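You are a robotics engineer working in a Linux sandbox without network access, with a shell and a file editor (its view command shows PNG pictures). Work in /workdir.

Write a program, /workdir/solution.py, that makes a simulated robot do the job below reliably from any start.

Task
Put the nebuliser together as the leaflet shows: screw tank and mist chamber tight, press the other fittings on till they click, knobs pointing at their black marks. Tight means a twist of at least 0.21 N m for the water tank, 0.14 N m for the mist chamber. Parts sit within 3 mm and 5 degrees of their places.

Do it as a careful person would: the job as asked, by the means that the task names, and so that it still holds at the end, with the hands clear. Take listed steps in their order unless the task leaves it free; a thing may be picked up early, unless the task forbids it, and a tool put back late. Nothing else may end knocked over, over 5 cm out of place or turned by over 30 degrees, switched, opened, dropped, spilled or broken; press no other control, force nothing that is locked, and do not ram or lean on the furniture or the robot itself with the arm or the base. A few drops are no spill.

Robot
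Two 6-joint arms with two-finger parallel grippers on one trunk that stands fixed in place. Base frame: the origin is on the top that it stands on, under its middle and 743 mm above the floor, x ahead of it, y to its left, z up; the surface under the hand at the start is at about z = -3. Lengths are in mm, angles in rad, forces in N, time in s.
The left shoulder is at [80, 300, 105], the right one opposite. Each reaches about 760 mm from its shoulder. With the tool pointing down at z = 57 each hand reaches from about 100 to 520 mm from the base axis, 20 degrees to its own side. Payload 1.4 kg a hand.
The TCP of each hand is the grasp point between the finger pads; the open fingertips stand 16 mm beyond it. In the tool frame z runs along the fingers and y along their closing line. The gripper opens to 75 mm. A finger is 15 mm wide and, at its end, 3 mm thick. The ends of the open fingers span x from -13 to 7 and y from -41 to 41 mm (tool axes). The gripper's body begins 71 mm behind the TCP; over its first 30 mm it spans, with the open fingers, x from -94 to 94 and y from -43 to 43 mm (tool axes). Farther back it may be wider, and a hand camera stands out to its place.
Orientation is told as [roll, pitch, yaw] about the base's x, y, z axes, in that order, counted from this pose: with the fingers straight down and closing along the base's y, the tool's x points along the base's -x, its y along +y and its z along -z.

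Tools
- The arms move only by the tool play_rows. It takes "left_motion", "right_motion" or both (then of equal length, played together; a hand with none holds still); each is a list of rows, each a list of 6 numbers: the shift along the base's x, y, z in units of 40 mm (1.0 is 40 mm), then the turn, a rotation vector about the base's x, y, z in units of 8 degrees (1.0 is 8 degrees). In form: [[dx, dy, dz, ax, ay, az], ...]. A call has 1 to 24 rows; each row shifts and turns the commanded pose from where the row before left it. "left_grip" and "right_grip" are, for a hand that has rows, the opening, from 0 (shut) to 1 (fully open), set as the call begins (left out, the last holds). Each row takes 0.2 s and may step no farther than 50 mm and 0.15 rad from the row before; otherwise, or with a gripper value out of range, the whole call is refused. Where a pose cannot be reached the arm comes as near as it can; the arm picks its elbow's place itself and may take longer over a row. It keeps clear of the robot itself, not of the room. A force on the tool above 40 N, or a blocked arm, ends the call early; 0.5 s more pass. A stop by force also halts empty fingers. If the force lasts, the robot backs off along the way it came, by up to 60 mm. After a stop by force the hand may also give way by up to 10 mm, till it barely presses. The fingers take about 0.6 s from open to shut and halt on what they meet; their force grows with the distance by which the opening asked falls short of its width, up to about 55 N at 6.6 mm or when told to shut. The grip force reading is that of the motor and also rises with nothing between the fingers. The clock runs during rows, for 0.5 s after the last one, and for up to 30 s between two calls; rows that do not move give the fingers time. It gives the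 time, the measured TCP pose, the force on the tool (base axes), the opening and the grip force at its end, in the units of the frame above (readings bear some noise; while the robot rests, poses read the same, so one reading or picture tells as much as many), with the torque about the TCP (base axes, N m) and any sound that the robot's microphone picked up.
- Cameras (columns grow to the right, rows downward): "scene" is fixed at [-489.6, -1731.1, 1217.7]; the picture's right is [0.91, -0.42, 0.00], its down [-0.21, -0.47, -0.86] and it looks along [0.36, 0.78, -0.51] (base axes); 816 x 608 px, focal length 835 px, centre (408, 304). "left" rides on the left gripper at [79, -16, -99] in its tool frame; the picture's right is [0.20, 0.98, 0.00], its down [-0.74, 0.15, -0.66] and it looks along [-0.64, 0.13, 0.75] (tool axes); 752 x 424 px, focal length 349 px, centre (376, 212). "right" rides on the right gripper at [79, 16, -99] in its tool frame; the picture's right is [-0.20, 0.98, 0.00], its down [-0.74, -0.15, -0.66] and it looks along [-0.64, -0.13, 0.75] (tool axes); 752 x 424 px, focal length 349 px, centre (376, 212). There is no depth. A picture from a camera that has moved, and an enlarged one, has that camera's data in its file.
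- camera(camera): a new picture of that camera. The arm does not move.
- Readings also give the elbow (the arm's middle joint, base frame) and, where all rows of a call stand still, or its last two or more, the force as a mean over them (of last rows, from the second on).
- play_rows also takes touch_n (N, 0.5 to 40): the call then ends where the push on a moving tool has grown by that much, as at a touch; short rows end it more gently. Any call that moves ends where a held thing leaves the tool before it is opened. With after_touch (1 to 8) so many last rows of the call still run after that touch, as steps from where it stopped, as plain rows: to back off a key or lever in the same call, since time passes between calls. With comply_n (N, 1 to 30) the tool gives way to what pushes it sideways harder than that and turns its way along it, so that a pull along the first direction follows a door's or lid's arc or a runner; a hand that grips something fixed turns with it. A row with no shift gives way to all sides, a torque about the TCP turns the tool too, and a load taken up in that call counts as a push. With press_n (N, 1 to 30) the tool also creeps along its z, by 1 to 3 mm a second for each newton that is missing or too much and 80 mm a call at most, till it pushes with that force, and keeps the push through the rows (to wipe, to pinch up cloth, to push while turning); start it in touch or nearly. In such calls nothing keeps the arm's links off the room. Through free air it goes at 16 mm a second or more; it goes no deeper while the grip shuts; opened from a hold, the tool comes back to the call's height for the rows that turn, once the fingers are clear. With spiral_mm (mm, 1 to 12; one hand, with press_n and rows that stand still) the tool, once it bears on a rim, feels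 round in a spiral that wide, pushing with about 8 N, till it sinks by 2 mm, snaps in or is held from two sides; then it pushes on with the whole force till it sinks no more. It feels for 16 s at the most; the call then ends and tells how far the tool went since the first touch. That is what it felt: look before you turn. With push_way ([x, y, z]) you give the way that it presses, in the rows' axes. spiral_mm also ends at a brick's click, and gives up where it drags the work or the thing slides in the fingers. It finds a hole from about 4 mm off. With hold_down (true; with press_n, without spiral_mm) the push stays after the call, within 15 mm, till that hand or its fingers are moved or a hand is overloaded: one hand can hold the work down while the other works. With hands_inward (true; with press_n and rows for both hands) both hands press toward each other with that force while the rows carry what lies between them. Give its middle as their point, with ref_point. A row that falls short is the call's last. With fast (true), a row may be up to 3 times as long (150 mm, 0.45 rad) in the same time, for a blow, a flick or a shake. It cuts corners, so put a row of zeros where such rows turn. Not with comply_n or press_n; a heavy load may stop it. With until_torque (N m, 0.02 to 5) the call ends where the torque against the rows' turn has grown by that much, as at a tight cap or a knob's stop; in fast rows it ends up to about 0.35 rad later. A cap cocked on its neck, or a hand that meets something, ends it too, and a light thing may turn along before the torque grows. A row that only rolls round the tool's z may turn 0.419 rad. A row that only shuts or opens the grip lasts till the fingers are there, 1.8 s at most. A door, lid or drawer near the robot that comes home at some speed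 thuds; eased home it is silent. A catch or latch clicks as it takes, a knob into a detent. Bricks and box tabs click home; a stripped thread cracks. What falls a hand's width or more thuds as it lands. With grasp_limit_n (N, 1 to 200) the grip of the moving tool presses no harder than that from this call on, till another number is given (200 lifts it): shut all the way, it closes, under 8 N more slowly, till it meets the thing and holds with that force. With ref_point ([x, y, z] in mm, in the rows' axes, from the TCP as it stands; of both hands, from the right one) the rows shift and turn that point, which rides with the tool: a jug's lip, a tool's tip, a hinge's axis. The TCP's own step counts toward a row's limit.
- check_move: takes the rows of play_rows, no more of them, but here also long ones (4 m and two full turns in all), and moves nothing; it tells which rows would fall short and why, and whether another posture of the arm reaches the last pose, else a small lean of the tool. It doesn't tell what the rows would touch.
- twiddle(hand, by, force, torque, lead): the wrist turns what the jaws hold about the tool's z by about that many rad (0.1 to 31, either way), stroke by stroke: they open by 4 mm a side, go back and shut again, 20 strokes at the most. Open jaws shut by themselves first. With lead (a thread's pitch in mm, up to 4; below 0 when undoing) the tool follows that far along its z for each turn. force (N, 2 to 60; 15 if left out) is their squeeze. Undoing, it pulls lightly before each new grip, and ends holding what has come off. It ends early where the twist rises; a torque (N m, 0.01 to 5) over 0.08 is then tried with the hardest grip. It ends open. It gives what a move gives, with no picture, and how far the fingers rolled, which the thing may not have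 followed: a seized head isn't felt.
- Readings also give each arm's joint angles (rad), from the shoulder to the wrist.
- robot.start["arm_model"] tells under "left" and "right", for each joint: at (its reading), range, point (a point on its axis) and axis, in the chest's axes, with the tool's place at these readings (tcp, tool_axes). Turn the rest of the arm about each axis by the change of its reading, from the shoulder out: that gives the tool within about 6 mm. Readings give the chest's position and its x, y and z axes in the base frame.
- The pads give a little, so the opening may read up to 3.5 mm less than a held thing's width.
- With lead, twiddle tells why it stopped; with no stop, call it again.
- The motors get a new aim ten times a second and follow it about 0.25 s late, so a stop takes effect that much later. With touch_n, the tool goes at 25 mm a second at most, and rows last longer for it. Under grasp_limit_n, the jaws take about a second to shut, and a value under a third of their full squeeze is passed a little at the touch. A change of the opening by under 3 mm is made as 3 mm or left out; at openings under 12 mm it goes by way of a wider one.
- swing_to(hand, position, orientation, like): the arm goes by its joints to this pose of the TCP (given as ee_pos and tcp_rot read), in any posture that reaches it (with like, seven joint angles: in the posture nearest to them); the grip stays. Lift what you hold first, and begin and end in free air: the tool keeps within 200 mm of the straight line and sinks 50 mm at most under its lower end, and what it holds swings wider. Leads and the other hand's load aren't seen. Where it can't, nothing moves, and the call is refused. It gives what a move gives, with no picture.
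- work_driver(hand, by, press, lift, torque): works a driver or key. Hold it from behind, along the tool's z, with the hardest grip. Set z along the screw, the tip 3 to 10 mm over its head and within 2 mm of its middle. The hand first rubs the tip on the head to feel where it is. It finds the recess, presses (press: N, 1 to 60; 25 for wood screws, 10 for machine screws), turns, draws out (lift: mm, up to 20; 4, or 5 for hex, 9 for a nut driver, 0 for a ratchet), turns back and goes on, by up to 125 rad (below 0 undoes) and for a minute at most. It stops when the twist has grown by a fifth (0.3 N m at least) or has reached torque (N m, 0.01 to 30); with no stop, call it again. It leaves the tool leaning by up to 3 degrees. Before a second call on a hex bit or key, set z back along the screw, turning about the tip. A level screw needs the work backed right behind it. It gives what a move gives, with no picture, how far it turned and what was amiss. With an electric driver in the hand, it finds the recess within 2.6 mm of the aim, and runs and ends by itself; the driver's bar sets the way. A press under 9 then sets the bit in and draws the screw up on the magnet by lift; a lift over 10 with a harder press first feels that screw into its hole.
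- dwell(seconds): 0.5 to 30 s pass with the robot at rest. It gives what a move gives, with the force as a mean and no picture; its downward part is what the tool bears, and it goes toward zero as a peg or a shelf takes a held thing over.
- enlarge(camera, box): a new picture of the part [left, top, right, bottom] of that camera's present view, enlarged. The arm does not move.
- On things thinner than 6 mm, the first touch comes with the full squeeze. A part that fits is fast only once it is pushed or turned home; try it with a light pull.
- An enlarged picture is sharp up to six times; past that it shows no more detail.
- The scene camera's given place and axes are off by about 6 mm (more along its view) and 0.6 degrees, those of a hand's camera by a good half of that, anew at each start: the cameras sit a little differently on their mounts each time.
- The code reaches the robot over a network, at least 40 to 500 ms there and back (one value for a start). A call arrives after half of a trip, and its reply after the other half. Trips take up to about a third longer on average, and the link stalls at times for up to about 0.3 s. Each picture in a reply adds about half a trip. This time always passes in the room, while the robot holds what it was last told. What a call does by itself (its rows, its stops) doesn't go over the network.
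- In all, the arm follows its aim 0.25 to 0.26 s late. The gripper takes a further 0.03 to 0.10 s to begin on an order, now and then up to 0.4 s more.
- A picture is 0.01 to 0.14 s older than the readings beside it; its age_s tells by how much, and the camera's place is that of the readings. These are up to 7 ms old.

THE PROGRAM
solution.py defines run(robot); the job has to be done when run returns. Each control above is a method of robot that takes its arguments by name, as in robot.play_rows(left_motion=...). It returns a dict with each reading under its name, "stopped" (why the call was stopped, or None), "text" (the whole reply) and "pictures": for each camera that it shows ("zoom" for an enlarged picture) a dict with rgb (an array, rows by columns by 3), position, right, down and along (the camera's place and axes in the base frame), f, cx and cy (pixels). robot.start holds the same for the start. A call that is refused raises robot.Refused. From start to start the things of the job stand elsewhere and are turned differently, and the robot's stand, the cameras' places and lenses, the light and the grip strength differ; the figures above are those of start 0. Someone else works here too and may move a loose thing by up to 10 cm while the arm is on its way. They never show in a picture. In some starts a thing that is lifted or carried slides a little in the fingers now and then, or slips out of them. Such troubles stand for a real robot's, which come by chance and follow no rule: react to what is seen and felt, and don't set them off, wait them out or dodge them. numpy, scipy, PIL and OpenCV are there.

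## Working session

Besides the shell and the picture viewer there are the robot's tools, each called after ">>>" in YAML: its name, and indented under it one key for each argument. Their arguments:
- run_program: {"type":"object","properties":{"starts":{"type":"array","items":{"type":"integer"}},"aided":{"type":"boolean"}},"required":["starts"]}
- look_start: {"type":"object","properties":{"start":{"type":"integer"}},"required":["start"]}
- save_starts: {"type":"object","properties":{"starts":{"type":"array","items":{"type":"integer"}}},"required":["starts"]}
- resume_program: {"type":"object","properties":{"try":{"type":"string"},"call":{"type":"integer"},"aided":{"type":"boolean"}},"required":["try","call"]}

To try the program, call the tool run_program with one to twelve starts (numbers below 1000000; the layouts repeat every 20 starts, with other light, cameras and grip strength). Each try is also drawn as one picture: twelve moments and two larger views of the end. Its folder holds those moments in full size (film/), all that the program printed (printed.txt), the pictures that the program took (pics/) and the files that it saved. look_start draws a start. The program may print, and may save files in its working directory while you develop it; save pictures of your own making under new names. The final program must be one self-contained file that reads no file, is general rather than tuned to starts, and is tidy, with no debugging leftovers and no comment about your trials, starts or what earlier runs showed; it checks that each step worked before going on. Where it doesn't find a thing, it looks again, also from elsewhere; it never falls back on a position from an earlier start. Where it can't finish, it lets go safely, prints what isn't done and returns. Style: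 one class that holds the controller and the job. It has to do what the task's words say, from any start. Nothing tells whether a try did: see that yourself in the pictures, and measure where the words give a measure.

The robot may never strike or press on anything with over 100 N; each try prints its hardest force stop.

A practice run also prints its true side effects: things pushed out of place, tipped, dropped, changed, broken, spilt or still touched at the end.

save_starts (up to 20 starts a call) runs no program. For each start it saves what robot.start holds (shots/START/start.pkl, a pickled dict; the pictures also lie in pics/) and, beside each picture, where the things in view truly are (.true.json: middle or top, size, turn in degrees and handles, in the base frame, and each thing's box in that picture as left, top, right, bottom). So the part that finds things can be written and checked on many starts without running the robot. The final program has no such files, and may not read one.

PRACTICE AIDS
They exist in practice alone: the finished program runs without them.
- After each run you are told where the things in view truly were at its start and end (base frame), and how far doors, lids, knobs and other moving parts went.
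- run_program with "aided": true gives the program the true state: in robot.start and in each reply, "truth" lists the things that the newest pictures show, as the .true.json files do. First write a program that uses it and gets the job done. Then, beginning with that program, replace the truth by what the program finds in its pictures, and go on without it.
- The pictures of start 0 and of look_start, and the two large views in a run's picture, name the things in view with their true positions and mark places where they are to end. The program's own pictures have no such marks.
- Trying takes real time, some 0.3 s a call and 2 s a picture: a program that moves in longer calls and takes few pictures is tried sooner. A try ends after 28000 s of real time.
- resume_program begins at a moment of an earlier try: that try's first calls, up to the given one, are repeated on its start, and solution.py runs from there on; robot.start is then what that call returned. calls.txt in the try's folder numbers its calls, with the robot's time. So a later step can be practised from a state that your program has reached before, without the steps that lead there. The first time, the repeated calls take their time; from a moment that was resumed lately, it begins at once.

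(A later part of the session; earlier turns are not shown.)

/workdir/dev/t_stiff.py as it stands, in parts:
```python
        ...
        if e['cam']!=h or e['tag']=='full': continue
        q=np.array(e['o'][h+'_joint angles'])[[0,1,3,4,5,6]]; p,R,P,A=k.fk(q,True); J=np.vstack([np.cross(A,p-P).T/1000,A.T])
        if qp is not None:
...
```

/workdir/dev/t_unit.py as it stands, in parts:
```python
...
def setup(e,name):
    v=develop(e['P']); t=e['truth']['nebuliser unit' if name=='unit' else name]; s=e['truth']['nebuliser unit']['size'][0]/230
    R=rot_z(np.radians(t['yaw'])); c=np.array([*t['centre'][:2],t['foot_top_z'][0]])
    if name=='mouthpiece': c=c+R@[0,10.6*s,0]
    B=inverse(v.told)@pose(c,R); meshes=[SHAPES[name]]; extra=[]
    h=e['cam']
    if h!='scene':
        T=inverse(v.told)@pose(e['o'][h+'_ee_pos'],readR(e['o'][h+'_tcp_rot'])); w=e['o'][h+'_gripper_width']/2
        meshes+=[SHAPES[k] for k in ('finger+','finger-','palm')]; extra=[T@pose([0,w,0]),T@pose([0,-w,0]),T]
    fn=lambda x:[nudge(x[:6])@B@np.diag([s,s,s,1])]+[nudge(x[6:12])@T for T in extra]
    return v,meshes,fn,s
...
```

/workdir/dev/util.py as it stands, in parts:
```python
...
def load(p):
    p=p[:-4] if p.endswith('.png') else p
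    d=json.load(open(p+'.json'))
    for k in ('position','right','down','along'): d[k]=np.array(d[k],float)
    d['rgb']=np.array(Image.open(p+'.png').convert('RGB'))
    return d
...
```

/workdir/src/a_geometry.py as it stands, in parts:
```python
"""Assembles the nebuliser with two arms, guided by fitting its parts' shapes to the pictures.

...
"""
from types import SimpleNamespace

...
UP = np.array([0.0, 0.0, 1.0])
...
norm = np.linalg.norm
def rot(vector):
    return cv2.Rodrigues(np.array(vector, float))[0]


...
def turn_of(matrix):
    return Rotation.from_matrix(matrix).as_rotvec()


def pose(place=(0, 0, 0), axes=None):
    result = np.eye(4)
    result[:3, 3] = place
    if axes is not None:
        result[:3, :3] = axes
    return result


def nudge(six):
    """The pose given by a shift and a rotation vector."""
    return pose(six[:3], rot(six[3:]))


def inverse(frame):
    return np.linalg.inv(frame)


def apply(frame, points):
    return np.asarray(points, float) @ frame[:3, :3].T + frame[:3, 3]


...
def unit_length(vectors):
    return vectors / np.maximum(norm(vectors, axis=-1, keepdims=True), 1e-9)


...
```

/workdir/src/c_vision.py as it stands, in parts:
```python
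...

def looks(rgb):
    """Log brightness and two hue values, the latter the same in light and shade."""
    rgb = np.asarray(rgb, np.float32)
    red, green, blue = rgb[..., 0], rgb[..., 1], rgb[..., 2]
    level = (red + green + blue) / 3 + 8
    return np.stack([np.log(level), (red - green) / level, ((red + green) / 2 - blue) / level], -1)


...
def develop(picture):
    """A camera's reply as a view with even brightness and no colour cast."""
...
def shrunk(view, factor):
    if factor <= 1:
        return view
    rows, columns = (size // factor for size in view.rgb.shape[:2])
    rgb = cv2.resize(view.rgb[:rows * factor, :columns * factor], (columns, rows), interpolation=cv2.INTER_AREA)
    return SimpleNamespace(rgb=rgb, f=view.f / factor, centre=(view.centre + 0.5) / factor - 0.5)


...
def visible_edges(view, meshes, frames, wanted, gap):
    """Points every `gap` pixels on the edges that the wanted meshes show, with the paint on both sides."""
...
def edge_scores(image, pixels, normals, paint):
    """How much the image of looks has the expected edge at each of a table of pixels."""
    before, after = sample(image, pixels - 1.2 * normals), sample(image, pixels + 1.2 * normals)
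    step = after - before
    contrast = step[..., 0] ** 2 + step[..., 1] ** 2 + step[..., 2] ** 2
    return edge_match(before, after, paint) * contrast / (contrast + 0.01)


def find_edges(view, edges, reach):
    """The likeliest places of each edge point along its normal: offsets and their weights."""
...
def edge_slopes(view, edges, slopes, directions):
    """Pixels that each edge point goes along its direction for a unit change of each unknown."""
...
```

```bash
cd /workdir && cat > src/d_arm.py <<'EOF'
# ---------------------------------------------------------------- arms

HANDS = ("left", "right")
JOINTS = [0, 1, 3, 4, 5, 6]
FULL_OPENING = 75.0
STIFFNESS = np.array([80.0, 80.0, 80.0, 10.0, 10.0, 10.0])  # N m per rad
STICKING = np.array([0.004, 0.008, 0.007, 0.006, 0.006, 0.006])  # how far a joint trails its command


def arm_from(start, hand):
    """An arm's kinematics and its camera's mount, as the robot tells them."""
    model = start["arm_model"][hand]
    chest = pose(start["chest position"], Rotation.from_matrix(np.array(start["chest axes"]).T).as_matrix())
    arm = SimpleNamespace(at=np.array(model["at"])[JOINTS], limits=np.array(model["range"])[JOINTS],
                          points=apply(chest, np.array(model["point"])[JOINTS]),
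                          axes=unit_length(np.array(model["axis"])[JOINTS] @ chest[:3, :3].T))
    arm.tool = chest @ pose(model["tcp"], Rotation.from_matrix(np.array(model["tool_axes"]).T).as_matrix())
    arm.twists = np.zeros((6, 4, 4))
    for twist, axis, point in zip(arm.twists, arm.axes, arm.points):
        twist[:3] = np.c_[np.cross(np.eye(3), axis), np.cross(point, axis)]
    arm.squares = arm.twists @ arm.twists
    arm.wrist = arm.points[5] + arm.axes[5] * ((arm.points[4] - arm.points[5]) @ arm.axes[5])
    arm.mount = inverse(arm.tool) @ develop(start["pictures"][hand]).told
    return arm


def hinge(arm, joint, angle):
    angle = np.asarray(angle)[..., None, None]
    return np.eye(4) + np.sin(angle) * arm.twists[joint] + (1 - np.cos(angle)) * arm.squares[joint]


def links(arm, joints):
    """How each link has moved from the model's posture, for one posture or many."""
    steps = hinge(arm, slice(None), joints - arm.at)
    for joint in range(1, 6):
        steps[..., joint, :, :] = steps[..., joint - 1, :, :] @ steps[..., joint, :, :]
    return steps


def forward(arm, joints):
    return links(arm, joints)[..., 5, :, :] @ arm.tool


def joint_lines(arm, joints):
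    """A point on each joint's axis, the axes, and the tool's pose."""
    moved = links(arm, joints)
    axes = (moved[..., :3, :3] @ arm.axes[:, :, None])[..., 0]
    points = (moved[..., :3, :3] @ arm.points[:, :, None])[..., 0] + moved[..., :3, 3]
    return points, axes, moved[..., 5, :, :] @ arm.tool


def jacobian(arm, joints, point):
    points, axes, _ = joint_lines(arm, joints)
    return np.vstack([np.cross(axes, point - points).T, axes.T])


def angle_about(axis, start, end):
    return np.arctan2(np.cross(start, end) @ axis, (start * end).sum(-1) - (start @ axis) * (end @ axis))


def backward(arm, tools):
    """The joint angles for tool poses, NaN where the arm is too short."""
    axes, points = arm.axes, arm.points
    rest = tools @ inverse(arm.tool)
    waist = angle_about(axes[0], arm.wrist - points[0], rest[..., :3, :] @ np.r_[arm.wrist, 1] - points[0])
    rest = hinge(arm, 0, -waist) @ rest
    across = np.cross(axes[1], rest[..., :3, :3] @ axes[5]) * np.sign(np.cross(axes[1], axes[5]) @ axes[4])
    pitch = angle_about(axes[1], axes[4], across)
    level = hinge(arm, 1, -pitch) @ rest
    swing = angle_about(axes[4], axes[5], level[..., :3, :3] @ axes[5])
    roll = angle_about(axes[5], axes[4], (hinge(arm, 4, -swing) @ level)[..., :3, :3] @ axes[4])
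    reach = (rest @ hinge(arm, 5, -roll) @ hinge(arm, 4, -swing))[..., :3, :] @ np.r_[points[3], 1] - points[1]
    upper, fore = points[2] - points[1], points[3] - points[2]
    cosine = ((reach ** 2).sum(-1) - upper @ upper - fore @ fore) / (2 * norm(upper) * norm(fore))
    elbow = np.arccos(np.where(abs(cosine) <= 1, cosine, np.nan)) - angle_about(axes[1], upper, fore)
    shoulder = angle_about(axes[1], upper + hinge(arm, 1, elbow)[..., :3, :3] @ fore, reach)
    return arm.at + np.stack([waist, shoulder, elbow, pitch - shoulder - elbow, swing, roll], -1)


def leeway(arm, joints):
    """How far the joint nearest to its end is from it; below zero where a posture can't be taken."""
    return np.nan_to_num(np.minimum(joints - arm.limits[:, 0], arm.limits[:, 1] - joints).min(-1), nan=-1.0)


def hand_balls(arm, opening):
    """Balls (x, y, z, radius in the tool's frame) that cover the fingers, the gripper and its camera."""
    balls = []
    for z in (15, 9, 2, -6, -15, -25, -36, -47, -58):
        back = np.interp(z, (-54, -46, -38, 16), (-95, -68, -53, -4))
        thick = np.interp(z, (-55, -10, 16), (26, 7.5, 3)) / 2
        for x in np.linspace(7 - thick / 2, back + thick / 2, 3 + int((7 - back) / 16)):
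            balls += [(x, side * (opening / 2 + thick), z, thick) for side in (1, -1)]
    balls += [(x, y, -78, 16) for x in (-5, -31, -57, -83) for y in (-33, -11, 11, 33)]
    balls += [(-44, 0, z, 32) for z in (-110, -140, -170)]
    camera = apply(arm.mount, [0, 0, -11])
    balls += [(*camera, 21)] + [(*(camera + share * ([-16, 0, -120] - camera)), 10) for share in (0.3, 0.5, 0.7)]
    return np.array(balls)


def bulk_distance(points, bulk):
    """Distance to the nearest of upright prisms (x, y, core x, core y, radius, bottom, top)."""
    bulk, points = np.asarray(bulk, float), points[..., None, :]
    over = abs(points[..., :2] - bulk[:, :2]) - bulk[:, 2:4]
    side = norm(np.maximum(over, 0), axis=-1) + np.minimum(over.max(-1), 0) - bulk[:, 4]
    end = np.maximum(bulk[:, 5] - points[..., 2], points[..., 2] - bulk[:, 6])
    return (np.hypot(np.maximum(side, 0), np.maximum(end, 0)) + np.minimum(np.maximum(side, end), 0)).min(-1)


def blend(start, end, count):
    """Poses on the straight way from one to another, without the first."""
    turn = turn_of(end[:3, :3] @ start[:3, :3].T)
    return np.array([pose(start[:3, 3] + share * (end[:3, 3] - start[:3, 3]), rot(share * turn) @ start[:3, :3])
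                     for share in np.arange(1, count + 1) / count])


def raised(frame, height):
    return pose(height * UP) @ frame


EOF
cat > src/e_parts.py <<'EOF'
# ---------------------------------------------------------------- the job's parts

def part(seat, way, width, hold, bulk, fit="click", keyed=False, twist=0.0, needs=None):
    """seat: its place on the unit; way: how far above that it first meets something; width and hold: the
    breadth and height at which the fingers take it; bulk: the room it takes; twist: the N m that count as
    tight. Lengths are for a unit 230 mm long; the true size is measured at the start."""
    return SimpleNamespace(seat=np.array(seat, float), way=way, width=width, hold=hold, bulk=bulk, fit=fit,
                           keyed=keyed, twist=twist, needs=needs, height=max(prism[6] for prism in bulk))


def post(radius, bottom, top, x=0, y=0):
    return x, y, 0, 0, radius, bottom, top


PARTS = {  # in the leaflet's order
    "water tank": part((-64, 0, 50), 12, 56, 34, [post(28, 0, 42)], "screw", twist=0.21),
    "dose cup": part((-64, 0, 65), 27, 44, 45, [post(25.6, 0, 29), post(22, 0, 38)], needs="water tank"),
    "mist baffle": part((-64, 0, 67), 36, 12, 54, [post(15, 0, 33), post(6, 0, 54)], needs="dose cup"),
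    "mist chamber": part((-64, 0, 80), 41, 59.4, 27, [post(29.7, 0, 37), post(20, 0, 45), post(11, 0, 64)],
                         "screw", twist=0.14, needs="mist baffle"),
    "air filter": part((12, 30, 50), 14, 28, 31.5, [post(14, 0, 28)]),
    "battery pack": part((76, 30, 50), 18, 26, 40, [(0, 0, 22, 10, 3, 0, 50)], keyed=True),
    "filter cover": part((12, 30, 50), 28, 44, 24, [post(22, 0, 32)], needs="air filter"),
    "timer knob": part((12, -34, 51), 11, 28, 19, [post(14, 0, 18)], keyed=True),
    "mist knob": part((76, -34, 51), 11, 28, 19, [post(14, 0, 18)], keyed=True),
    "pleated tube": part((-64, 0, 132), 12, 29.4, 22, [post(14.7, 0, 31), post(11, 0, 45)], needs="mist chamber"),
    "mouthpiece": part((-64, 0, 165), 12, 29.4, 24, [post(14.7, 0, 32.5), (0, -20, 11, 14, 2, 15, 30)],
                       keyed=True, needs="pleated tube"),
}
UNIT_BULK = [(0, 0, 93, 46, 22, 0, 50), post(33, 0, 62, -64), post(18, 0, 64, 12, 30), (76, 30, 28, 16, 1, 0, 68),
             post(4, 0, 62, 12, -34), post(4, 0, 62, 76, -34)]
TRAY_FLOOR = 3.9
FINGERS = ("finger+", "finger-")


EOF
cat > src/f_belief.py <<'EOF'
class Assembler:
    """Keeps a Kalman estimate of the arms' errors and the things' places, and does the job with it."""

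    def __init__(self, robot):
        self.robot = robot
        self.reading = robot.start
        self.arms = {hand: arm_from(robot.start, hand) for hand in HANDS}
        self.command = {hand: self.joints(hand) for hand in HANDS}
        self.anchors = {}  # thing: (what carries it, its pose on that)
        self.sounds = ""
        doubts = {"size": [0.05], "table": [6], "unit": [5, 5, 0.05], "scene": [6, 6, 12] + [0.01] * 3}
        for hand in HANDS:
            doubts.update({(hand, "zero"): [0.025, 0.025, 0.025, 0.03, 0.03, 0.045],
                           (hand, "sag"): [1e-5, 0.004, 0.004, 0.015, 0.015, 1e-5],
                           (hand, "play"): PLAY,
                           (hand, "base"): [6, 6, 3, 0.012, 0.012, 0.002],
                           (hand, "mount"): [3, 3, 6, 0.005, 0.005, 0.005]})
        doubts.update({name: [1] * 6 for name in PARTS})
        ends = np.cumsum([len(doubt) for doubt in doubts.values()])
        self.slots = {key: np.arange(end - len(doubts[key]), end) for key, end in zip(doubts, ends)}
        self.state = np.zeros(ends[-1])
        self.covariance = np.diag(np.concatenate(list(doubts.values())) ** 2)

    # ------------------------------------------------------------ what is believed

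    @property
    def size(self):
        return 1 + self.state[0]

    @property
    def table(self):
        return self.state[1]

    def joints(self, hand):
        return np.array(self.reading[hand + "_joint angles"])[JOINTS]

    def opening(self, hand):
        return self.reading[hand + "_gripper_width"]

    def footing(self, hand, state):
        """How the arm's base stands against where it is told to."""
        base = self.arms[hand].points[0]
        return pose(base) @ nudge(state[self.slots[hand, "base"]]) @ pose(-base)

    def joint_errors(self, hand, joints, state):
        points, axes, tool = joint_lines(self.arms[hand], joints)
        lever = (tool[..., :3, :] @ [-44, 0, -120, 1])[..., None, :] - points
        weight = (axes[..., 1] * lever[..., 0] - axes[..., 0] * lever[..., 1]) / 100
        zero, sag, play = (state[self.slots[hand, key]] for key in ("zero", "sag", "play"))
        return zero + sag * weight + play

    def tool(self, hand, joints=None, state=None):
        """Where the tool truly is at these joint readings."""
        joints = self.joints(hand) if joints is None else joints
        state = self.state if state is None else state
        return self.footing(hand, state) @ forward(self.arms[hand], joints + self.joint_errors(hand, joints, state))

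    def posture(self, hand, tools):
        """The joint readings at which the tool truly has these poses."""
        true = backward(self.arms[hand], inverse(self.footing(hand, self.state)) @ tools)
        return true - self.joint_errors(hand, true - self.joint_errors(hand, true, self.state), self.state)

    def frame(self, name, state=None):
        """The pose of the table, a hand, the unit or a part."""
        state = self.state if state is None else state
        if name == "table":
            return pose(state[1] * UP)
        if name in HANDS:
            return self.tool(name, state=state)
        carrier, anchor = self.anchors[name]
        error = state[self.slots[name]]
        return self.frame(carrier, state) @ anchor @ nudge([*error[:2], 0, 0, 0, error[2]] if name == "unit" else error)

    def seat(self, name):
        return self.frame("unit") @ pose(self.size * PARTS[name].seat)

    def carried_by(self, carrier):
        return [name for name in PARTS if name in self.anchors and self.anchors[name][0] == carrier]

    def forget(self, key, doubt):
        slot = self.slots[key]
        self.state[slot] = self.covariance[slot] = self.covariance[:, slot] = 0
        self.doubt(key, doubt)

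    def doubt(self, key, doubt):
        slot = self.slots[key]
        self.covariance[slot, slot] += np.square(doubt)

    def believe(self, name, carrier, frame, doubt):
        """From now on the thing is taken to ride with the carrier, about at this pose."""
        self.anchors[name] = (carrier, inverse(self.frame(carrier)) @ frame)
        self.forget(name, doubt)

    # ------------------------------------------------------------ seeing

    def viewpoint(self, camera, state=None):
        state = self.state if state is None else state
        if camera == "scene":
            return self.scene_camera @ nudge(state[self.slots["scene"]])
        return self.tool(camera, state=state) @ self.arms[camera].mount @ nudge(state[self.slots[camera, "mount"]])

    def picture(self, camera, points=None):
        """A new view, enlarged round the given points of the room."""
        if points is None:
            shot = self.robot.camera(camera=camera)["pictures"][camera]
        else:
            whole = self.robot.start["pictures"][camera]
            extent = np.array(whole["rgb"].shape[1::-1])
            seen = apply(inverse(self.viewpoint(camera)), points)
            pixels = np.clip(extent / 2 + whole["f"] * seen[:, :2] / np.maximum(seen[:, 2:], 20), 0, extent)
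            half = max((np.ptp(pixels, axis=0) / extent).max(), 1 / 6) * extent / 2
            middle = np.clip((pixels.min(0) + pixels.max(0)) / 2, half, extent - half)
            box = [int(round(value)) for value in (*(middle - half), *(middle + half))]
            shot = self.robot.enlarge(camera=camera, box=box)["pictures"]["zoom"]
        view = develop(shot)
        view.camera = camera
        return view

    def in_view(self, camera, names, state):
        """The things' poses in the camera's frame, with their size."""
        eye = inverse(self.viewpoint(camera, state))
        frames = []
        for name in names:
            if isinstance(name, tuple):
                hand, piece = name
                side = {"finger+": 0.5, "finger-": -0.5, "palm": 0}[piece]
                frames.append(eye @ self.tool(hand, state=state) @ pose([0, side * self.opening(hand), 0]))
            else:
                frames.append(eye @ self.frame(name, state) * ([1 + state[0]] * 3 + [1]))
        return np.array(frames)

    def scenery(self, camera):
        """Everything known that may show, or hide something, in that camera's view."""
        hands = HANDS if camera == "scene" else [camera]
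        return list(self.anchors) + [(hand, piece) for hand in hands for piece in (*FINGERS, "palm")]

    def match(self, view, names):
        """Fits the things' edges to the view. Gives how well they fit (0 to 1) and the estimate that follows."""
        camera = view.camera
        keys = ["size", "table", "unit"] + [name for name in names if name in PARTS]
        hands = {camera} | {self.anchors[name][0] for name in names if name in PARTS}
        keys += [key for key in self.slots if key == camera or (isinstance(key, tuple) and key[0] in hands)]
        active = np.concatenate([self.slots[key] for key in keys])
        root = np.linalg.cholesky(self.covariance[np.ix_(active, active)] + 1e-12 * np.eye(len(active)))
        gain = np.linalg.solve(root, self.covariance[active]).T
        start = self.in_view(camera, names, self.state)
        slopes = np.array([self.in_view(camera, names, self.state + 1e-4 * column) - start for column in gain.T]) / 1e-4
        modes, strength = np.linalg.svd((slopes * [50, 50, 50, 1]).reshape(len(active), -1), full_matrices=False)[:2]
        modes = modes[:, strength > 0.005]
        gain, slopes = gain @ modes, np.tensordot(modes.T, slopes, 1)
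        everything = names + [name for name in self.scenery(camera) if name not in names]
        meshes = [SHAPES[name[1] if isinstance(name, tuple) else name] for name in everything]

        def edges_at(guess, level, gap):
            frames = self.in_view(camera, everything, self.state + gain @ guess)
            return visible_edges(level, meshes, frames, range(len(names)), gap)

        quality, guess, certainty, edges = fit_edges(view, edges_at, slopes)
        learnt = gain @ (np.eye(len(guess)) - np.linalg.inv(certainty)) @ gain.T
        return SimpleNamespace(quality=quality, state=self.state + gain @ guess, covariance=self.covariance - learnt,
                               surprise=norm(guess), edges=edges)

    def fit(self, view, names):
        """Learns from the view where the things are. False if they aren't about where they were believed."""
        match = self.match(view, names)
        if match.quality < GOOD_FIT or match.surprise > 7:
            return False
        self.state, self.covariance = match.state, match.covariance
        return True

    def surroundings(self, frame, name, margin):
        """Points round a part at that pose."""
        radius = max(np.hypot(*prism[:2]) + np.hypot(*prism[2:4]) + prism[4] for prism in PARTS[name].bulk)
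        radius, top = radius * self.size + margin, PARTS[name].height * self.size
        return apply(frame, [(radius * np.cos(angle), radius * np.sin(angle), z)
                             for angle in np.arange(8) * np.pi / 4 for z in (-margin / 2, top + margin / 2)])

    def assembly(self):
        return ["unit"] + self.carried_by("unit")

EOF
python3 - <<'EOF'
s=open('/workdir/src/c_vision.py').read()
s+='''def search_edges(view, edges, slopes):
    """The likeliest unknowns, by trying all shifts of the edges and their two largest changes of shape."""
    count = len(edges.body)
    flow = np.stack([edge_slopes(view, edges, slopes, np.tile(way, (count, 1))) for way in np.eye(2)], 1)
    drift = flow.mean(0)
    steer = drift.T @ np.linalg.inv(drift @ drift.T + 0.01 * np.eye(2))
    across = np.einsum("nk,nku->nu", edges.normal, flow) @ (np.eye(len(steer)) - steer @ drift)
    _, sizes, modes = np.linalg.svd(across / np.sqrt(count), full_matrices=False)
    grids = [np.linspace(-2.4, 2.4, 2 * min(int(size * 1.3 + 0.3), 4) + 1) if size > 0.55 else [0] for size in sizes[:2]]
    reach = np.minimum(3.5 * norm(drift, axis=1) + 2, 24).astype(int)
    shifts = np.stack(np.meshgrid(*(np.arange(-r, r + 1) for r in reach)), -1).astype(np.float32)
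    some = np.linspace(0, count - 1, min(count, 170)).astype(int)
    image, normals = looks(view.rgb), edges.normal[some, None].astype(np.float32)
    best = (-np.inf, None)
    for amounts in product(*grids):
        shape = np.array(amounts) @ modes[:len(amounts)]
        pixels = (edges.pixel + flow @ shape)[some, None].astype(np.float32) + shifts.reshape(-1, 2)
        score = edge_scores(image, pixels, normals, edges.paint[:, some]).mean(0).reshape(shifts.shape[:2])
        guesses = shape + shifts.reshape(-1, 2) @ steer.T
        score = cv2.GaussianBlur(score, (0, 0), 0.6).ravel() - 0.002 * (guesses ** 2).sum(1)
        if score.max() > best[0]:
            best = (score.max(), guesses[score.argmax()])
    return best[1]


def fit_edges(view, edges_at, slopes):
    """Fits unknowns of unit variance, from coarse to fine. Gives the quality, the unknowns and their information."""
    guess, prior = np.zeros(len(slopes)), np.eye(len(slopes))
    edges = edges_at(guess, view, 5)
    if len(edges.body) < 8:
        return 0.0, guess, prior, edges
    doubt = np.sqrt((edge_slopes(view, edges, slopes, edges.normal) ** 2).sum(1).mean())
    factor = int(np.clip(min(max(doubt / 3, 2), np.ptp(edges.pixel, axis=0).mean() / 45), 1, 6))
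    level = shrunk(view, factor)
    edges = edges_at(guess, level, 1.5)
    if len(edges.body) >= 8:
        guess = search_edges(level, edges, slopes)
    for factor in [factor] + [2] * (factor > 2) + [1, 1]:
        level = shrunk(view, factor)
        edges = edges_at(guess, level, 3 if factor == 1 else 2)
        if len(edges.body) < 8:
            return 0.0, guess, prior, edges
        places, weights = find_edges(level, edges, 5)
        slope, step = edge_slopes(level, edges, slopes, edges.normal), np.zeros(len(guess))
        for blur in (2.0, 1.5, 1.2, 1.0, 0.8, 0.7, 0.7):
            near = weights * np.exp(-0.5 * ((places - (slope @ step)[:, None]) / blur) ** 2)
            total = near.sum(1)
            aim, trust = (near * places).sum(1) / (total + 1e-9), total / (total + 0.12)
            weighted = slope.T * trust * (factor / EDGE_NOISE) ** 2
            certainty = prior + weighted @ slope
            step = np.linalg.solve(certainty, weighted @ aim - guess)
        guess = guess + step
    edges.W = trust
    telling = np.where(edges.paint[0] != edges.paint[1], 1.0, 0.3)
    return np.average(trust, weights=telling), guess, certainty, edges


'''
s=s.replace('''def looks(rgb):''','''EDGE_NOISE = 2.0  # pixels; more than an edge point's scatter, since neighbours err together
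GOOD_FIT = 0.36


def looks(rgb):''')
open('/workdir/src/c_vision.py','w').write(s)
s=open('/workdir/src/a_geometry.py').read().replace("from types import","from itertools import product\nfrom types import")
open('/workdir/src/a_geometry.py','w').write(s)
s=open('/workdir/src/d_arm.py').read().replace("\n\n\ndef arm_from","\nPLAY = np.array([0.002, 0.001, 0.001, 0.004, 0.003, 0.002])  # between a motor and its link\n\n\ndef arm_from",1)
open('/workdir/src/d_arm.py','w').write(s)
s=open('/workdir/src/f_belief.py').read().replace("        self.anchors = {}",'''        self.scene_camera = develop(robot.start["pictures"]["scene"]).told
        self.anchors = {}''',1)
open('/workdir/src/f_belief.py','w').write(s)
EOF
cat > dev/full.py <<'EOF'
import glob,pickle,json,time
for _f in sorted(glob.glob('/workdir/src/*.py')): _s=globals().get('_s','')+open(_f).read()
open('/workdir/dev/_all.py','w').write(_s)
exec(compile(_s,'/workdir/dev/_all.py','exec'))
from util import sheet,runlog
np.set_printoptions(suppress=True,linewidth=170)
def draw(view,Es,scale=1):
    im=(255*np.clip(view.rgb/200,0,1)**.7).astype(np.uint8)
    if scale!=1: im=cv2.resize(im,None,fx=scale,fy=scale,interpolation=cv2.INTER_AREA if scale<1 else cv2.INTER_CUBIC)
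    for E in Es:
        for p,w in zip(E.pixel,getattr(E,'W',np.ones(len(E.body)))):
            u,v=np.round((p+.5)*scale-.5).astype(int); im[v:v+1+(scale>=1),u:u+1+(scale>=1)]=(255,255,0) if w>0.4 else (255,0,0)
    return im
def shot(n): return pickle.load(open(f'/workdir/shots/{n}/start.pkl','rb'))
EOF
cd dev && cat > t_fing.py <<'EOF'
from full import *
st=shot(0); A=Assembler(SimpleNamespace(start=st)); a=A.arms['left']; q=a.at+np.random.uniform(-.5,.5,(5,6)); print(abs(backward(a,forward(a,q))-q).max())
for n in range(0,20,2):
    st=shot(n); A=Assembler(SimpleNamespace(start=st)); line=[n]
    for h in HANDS:
        v=develop(st['pictures'][h]); v.camera=h; t=time.time(); m=A.match(v,[(h,f) for f in FINGERS]); sl=A.slots[h,'mount']
        line+=[round(m.quality,2),round(m.surprise,1),(m.state[sl]*[1,1,1,57,57,57]).round(1),np.sqrt(np.diag(m.covariance)[sl])[:3].round(1),round(time.time()-t,2)]
    print(*line)
EOF
python3 t_fing.py
```

```text
3.873128149439742e-05
0 0.44 1.5 [ 2.5 -1.2 -4.  -0.1  0.  -0.3] [0.6 0.4 0.3] 0.05 0.77 1.8 [ 0.4 -2.  -1.6 -0.2 -0.  -0.4] [0.3 0.3 0.3] 0.07
2 0.67 1.4 [ 1.4  2.9 -4.9 -0.  -0.  -0.1] [0.5 0.3 0.3] 0.04 0.76 1.8 [-2.7  0.4 -6.7 -0.2 -0.   0.3] [0.4 0.3 0.3] 0.07
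4 0.74 2.7 [  4.5  -0.4 -13.2  -0.    0.1  -0. ] [0.4 0.3 0.3] 0.04 0.69 1.9 [ 1.3  2.9  7.5 -0.1  0.2  0.1] [0.3 0.3 0.2] 0.04
6 0.72 1.4 [ 3.1  0.  -2.8 -0.2 -0.  -0.2] [0.4 0.3 0.3] 0.04 0.73 1.3 [-0.6 -2.9  5.1  0.  -0.   0.1] [0.3 0.3 0.2] 0.07
8 0.71 1.8 [-0.1 -4.4  0.1 -0.2  0.1  0.2] [0.4 0.3 0.2] 0.05 0.76 1.8 [-1.6  3.1  2.  -0.2  0.2  0.1] [0.3 0.3 0.2] 0.06
10 0.73 1.1 [-2.5 -0.8  1.7  0.1  0.1  0.1] [0.4 0.3 0.2] 0.05 0.76 1.1 [-2.4  1.7  0.1  0.1 -0.1 -0.1] [0.3 0.3 0.2] 0.07
12 0.69 2.2 [ 2.6 -4.  -6.6 -0.1  0.3  0.1] [0.4 0.3 0.3] 0.05 0.75 1.8 [-1.1 -3.   4.  -0.3  0.2  0.1] [0.4 0.3 0.2] 0.07
14 0.71 1.1 [ 0.7  0.1 -0.6 -0.2 -0.1 -0.2] [0.5 0.3 0.3] 0.05 0.72 1.4 [-0.5 -1.6 -5.2 -0.2 -0.1 -0.2] [0.3 0.3 0.3] 0.07
16 0.74 2.0 [ 2.8 -3.9  1.5 -0.3  0.  -0.2] [0.3 0.3 0.2] 0.04 0.74 2.1 [ 2.1  0.  -1.3 -0.2 -0.5  0.1] [0.3 0.3 0.3] 0.06
18 0.73 1.5 [ 2.9 -1.4 -2.3 -0.2  0.1  0.1] [0.4 0.3 0.3] 0.04 0.69 1.5 [ 2.7 -1.1  5.1 -0.1  0.1 -0.1] [0.3 0.3 0.2] 0.07
```

```bash
cd /workdir && ls -la . src dev runs && wc -l src/*.py dev/*.py
```

```text
.:
total 40
drwxr-xr-x  8 agent agent 4096 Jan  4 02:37 .
drwxr-xr-x 22 root  root  4096 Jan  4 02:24 ..
drwxr-xr-x  3 agent agent 4096 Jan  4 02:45 dev
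drwxr-xr-x  2 agent agent 4096 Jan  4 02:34 pics
drwxr-xr-x 10 agent agent 4096 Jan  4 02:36 runs
drwxr-xr-x 22 agent agent 4096 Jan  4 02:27 shots
-rw-r--r--  1 agent agent 1027 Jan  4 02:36 solution.py
drwxr-xr-x  2 agent agent 4096 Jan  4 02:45 src
drwxr-xr-x  3 agent agent 4096 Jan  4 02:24 start0

dev:
total 132
drwxr-xr-x 3 agent agent  4096 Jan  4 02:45 .
drwxr-xr-x 8 agent agent  4096 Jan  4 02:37 ..
drwxr-xr-x 2 agent agent  4096 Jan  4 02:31 __pycache__
-rw-r--r-- 1 agent agent 40555 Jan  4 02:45 _all.py
-rw-r--r-- 1 agent agent  3696 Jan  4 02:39 calib.py
-rw-r--r-- 1 agent agent  1893 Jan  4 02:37 core.py
-rw-r--r-- 1 agent agent  6650 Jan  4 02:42 fit_006_start2_unit.pkl
-rw-r--r-- 1 agent agent  6650 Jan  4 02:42 fit_006_start9_unit.pkl
-rw-r--r-- 1 agent agent   802 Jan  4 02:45 full.py
-rw-r--r-- 1 agent agent   712 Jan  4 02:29 leaf.py
-rw-r--r-- 1 agent agent  5121 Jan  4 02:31 rig.py
-rw-r--r-- 1 agent agent   592 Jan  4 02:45 t_fing.py
-rw-r--r-- 1 agent agent   815 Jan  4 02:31 t_ik.py
-rw-r--r-- 1 agent agent  3030 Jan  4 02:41 t_kin.py
-rw-r--r-- 1 agent agent  2337 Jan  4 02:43 t_kin2.py
-rw-r--r-- 1 agent agent  1225 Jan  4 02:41 t_lens.py
-rw-r--r-- 1 agent agent   593 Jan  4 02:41 t_res.py
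-rw-r--r-- 1 agent agent   795 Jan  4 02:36 t_side.py
-rw-r--r-- 1 agent agent  1093 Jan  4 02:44 t_stiff.py
-rw-r--r-- 1 agent agent  1766 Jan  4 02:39 t_unit.py
-rw-r--r-- 1 agent agent  1546 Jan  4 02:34 util.py

runs:
total 40
drwxr-xr-x 10 agent agent 4096 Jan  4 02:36 .
drwxr-xr-x  8 agent agent 4096 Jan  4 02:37 ..
drwxr-xr-x  4 agent agent 4096 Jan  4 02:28 002_start2
drwxr-xr-x  3 agent agent 4096 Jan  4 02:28 003_start7
drwxr-xr-x  4 agent agent 4096 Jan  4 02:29 004_start2
drwxr-xr-x  4 agent agent 4096 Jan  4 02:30 005_start2
drwxr-xr-x  4 agent agent 4096 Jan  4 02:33 006_start2
drwxr-xr-x  4 agent agent 4096 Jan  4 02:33 006_start9
drwxr-xr-x  4 agent agent 4096 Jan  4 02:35 007_start2
drwxr-xr-x  4 agent agent 4096 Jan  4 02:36 008_start17

src:
total 64
drwxr-xr-x 2 agent agent  4096 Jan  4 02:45 .
drwxr-xr-x 8 agent agent  4096 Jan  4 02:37 ..
-rw-r--r-- 1 agent agent  5548 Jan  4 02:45 a_geometry.py
-rw-r--r-- 1 agent agent  4543 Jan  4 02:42 b_shapes.py
-rw-r--r-- 1 agent agent 12965 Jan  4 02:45 c_vision.py
-rw-r--r-- 1 agent agent  5944 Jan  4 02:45 d_arm.py
-rw-r--r-- 1 agent agent  2216 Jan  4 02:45 e_parts.py
-rw-r--r-- 1 agent agent  9339 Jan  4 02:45 f_belief.py
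   145 src/a_geometry.py
    93 src/b_shapes.py
   240 src/c_vision.py
   120 src/d_arm.py
    35 src/e_parts.py
   181 src/f_belief.py
   814 dev/_all.py
    56 dev/calib.py
    36 dev/core.py
    14 dev/full.py
    13 dev/leaf.py
    91 dev/rig.py
     8 dev/t_fing.py
    12 dev/t_ik.py
    46 dev/t_kin.py
    30 dev/t_kin2.py
    20 dev/t_lens.py
    12 dev/t_res.py
    16 dev/t_side.py
    18 dev/t_stiff.py
    32 dev/t_unit.py
    30 dev/util.py
  2062 total
```

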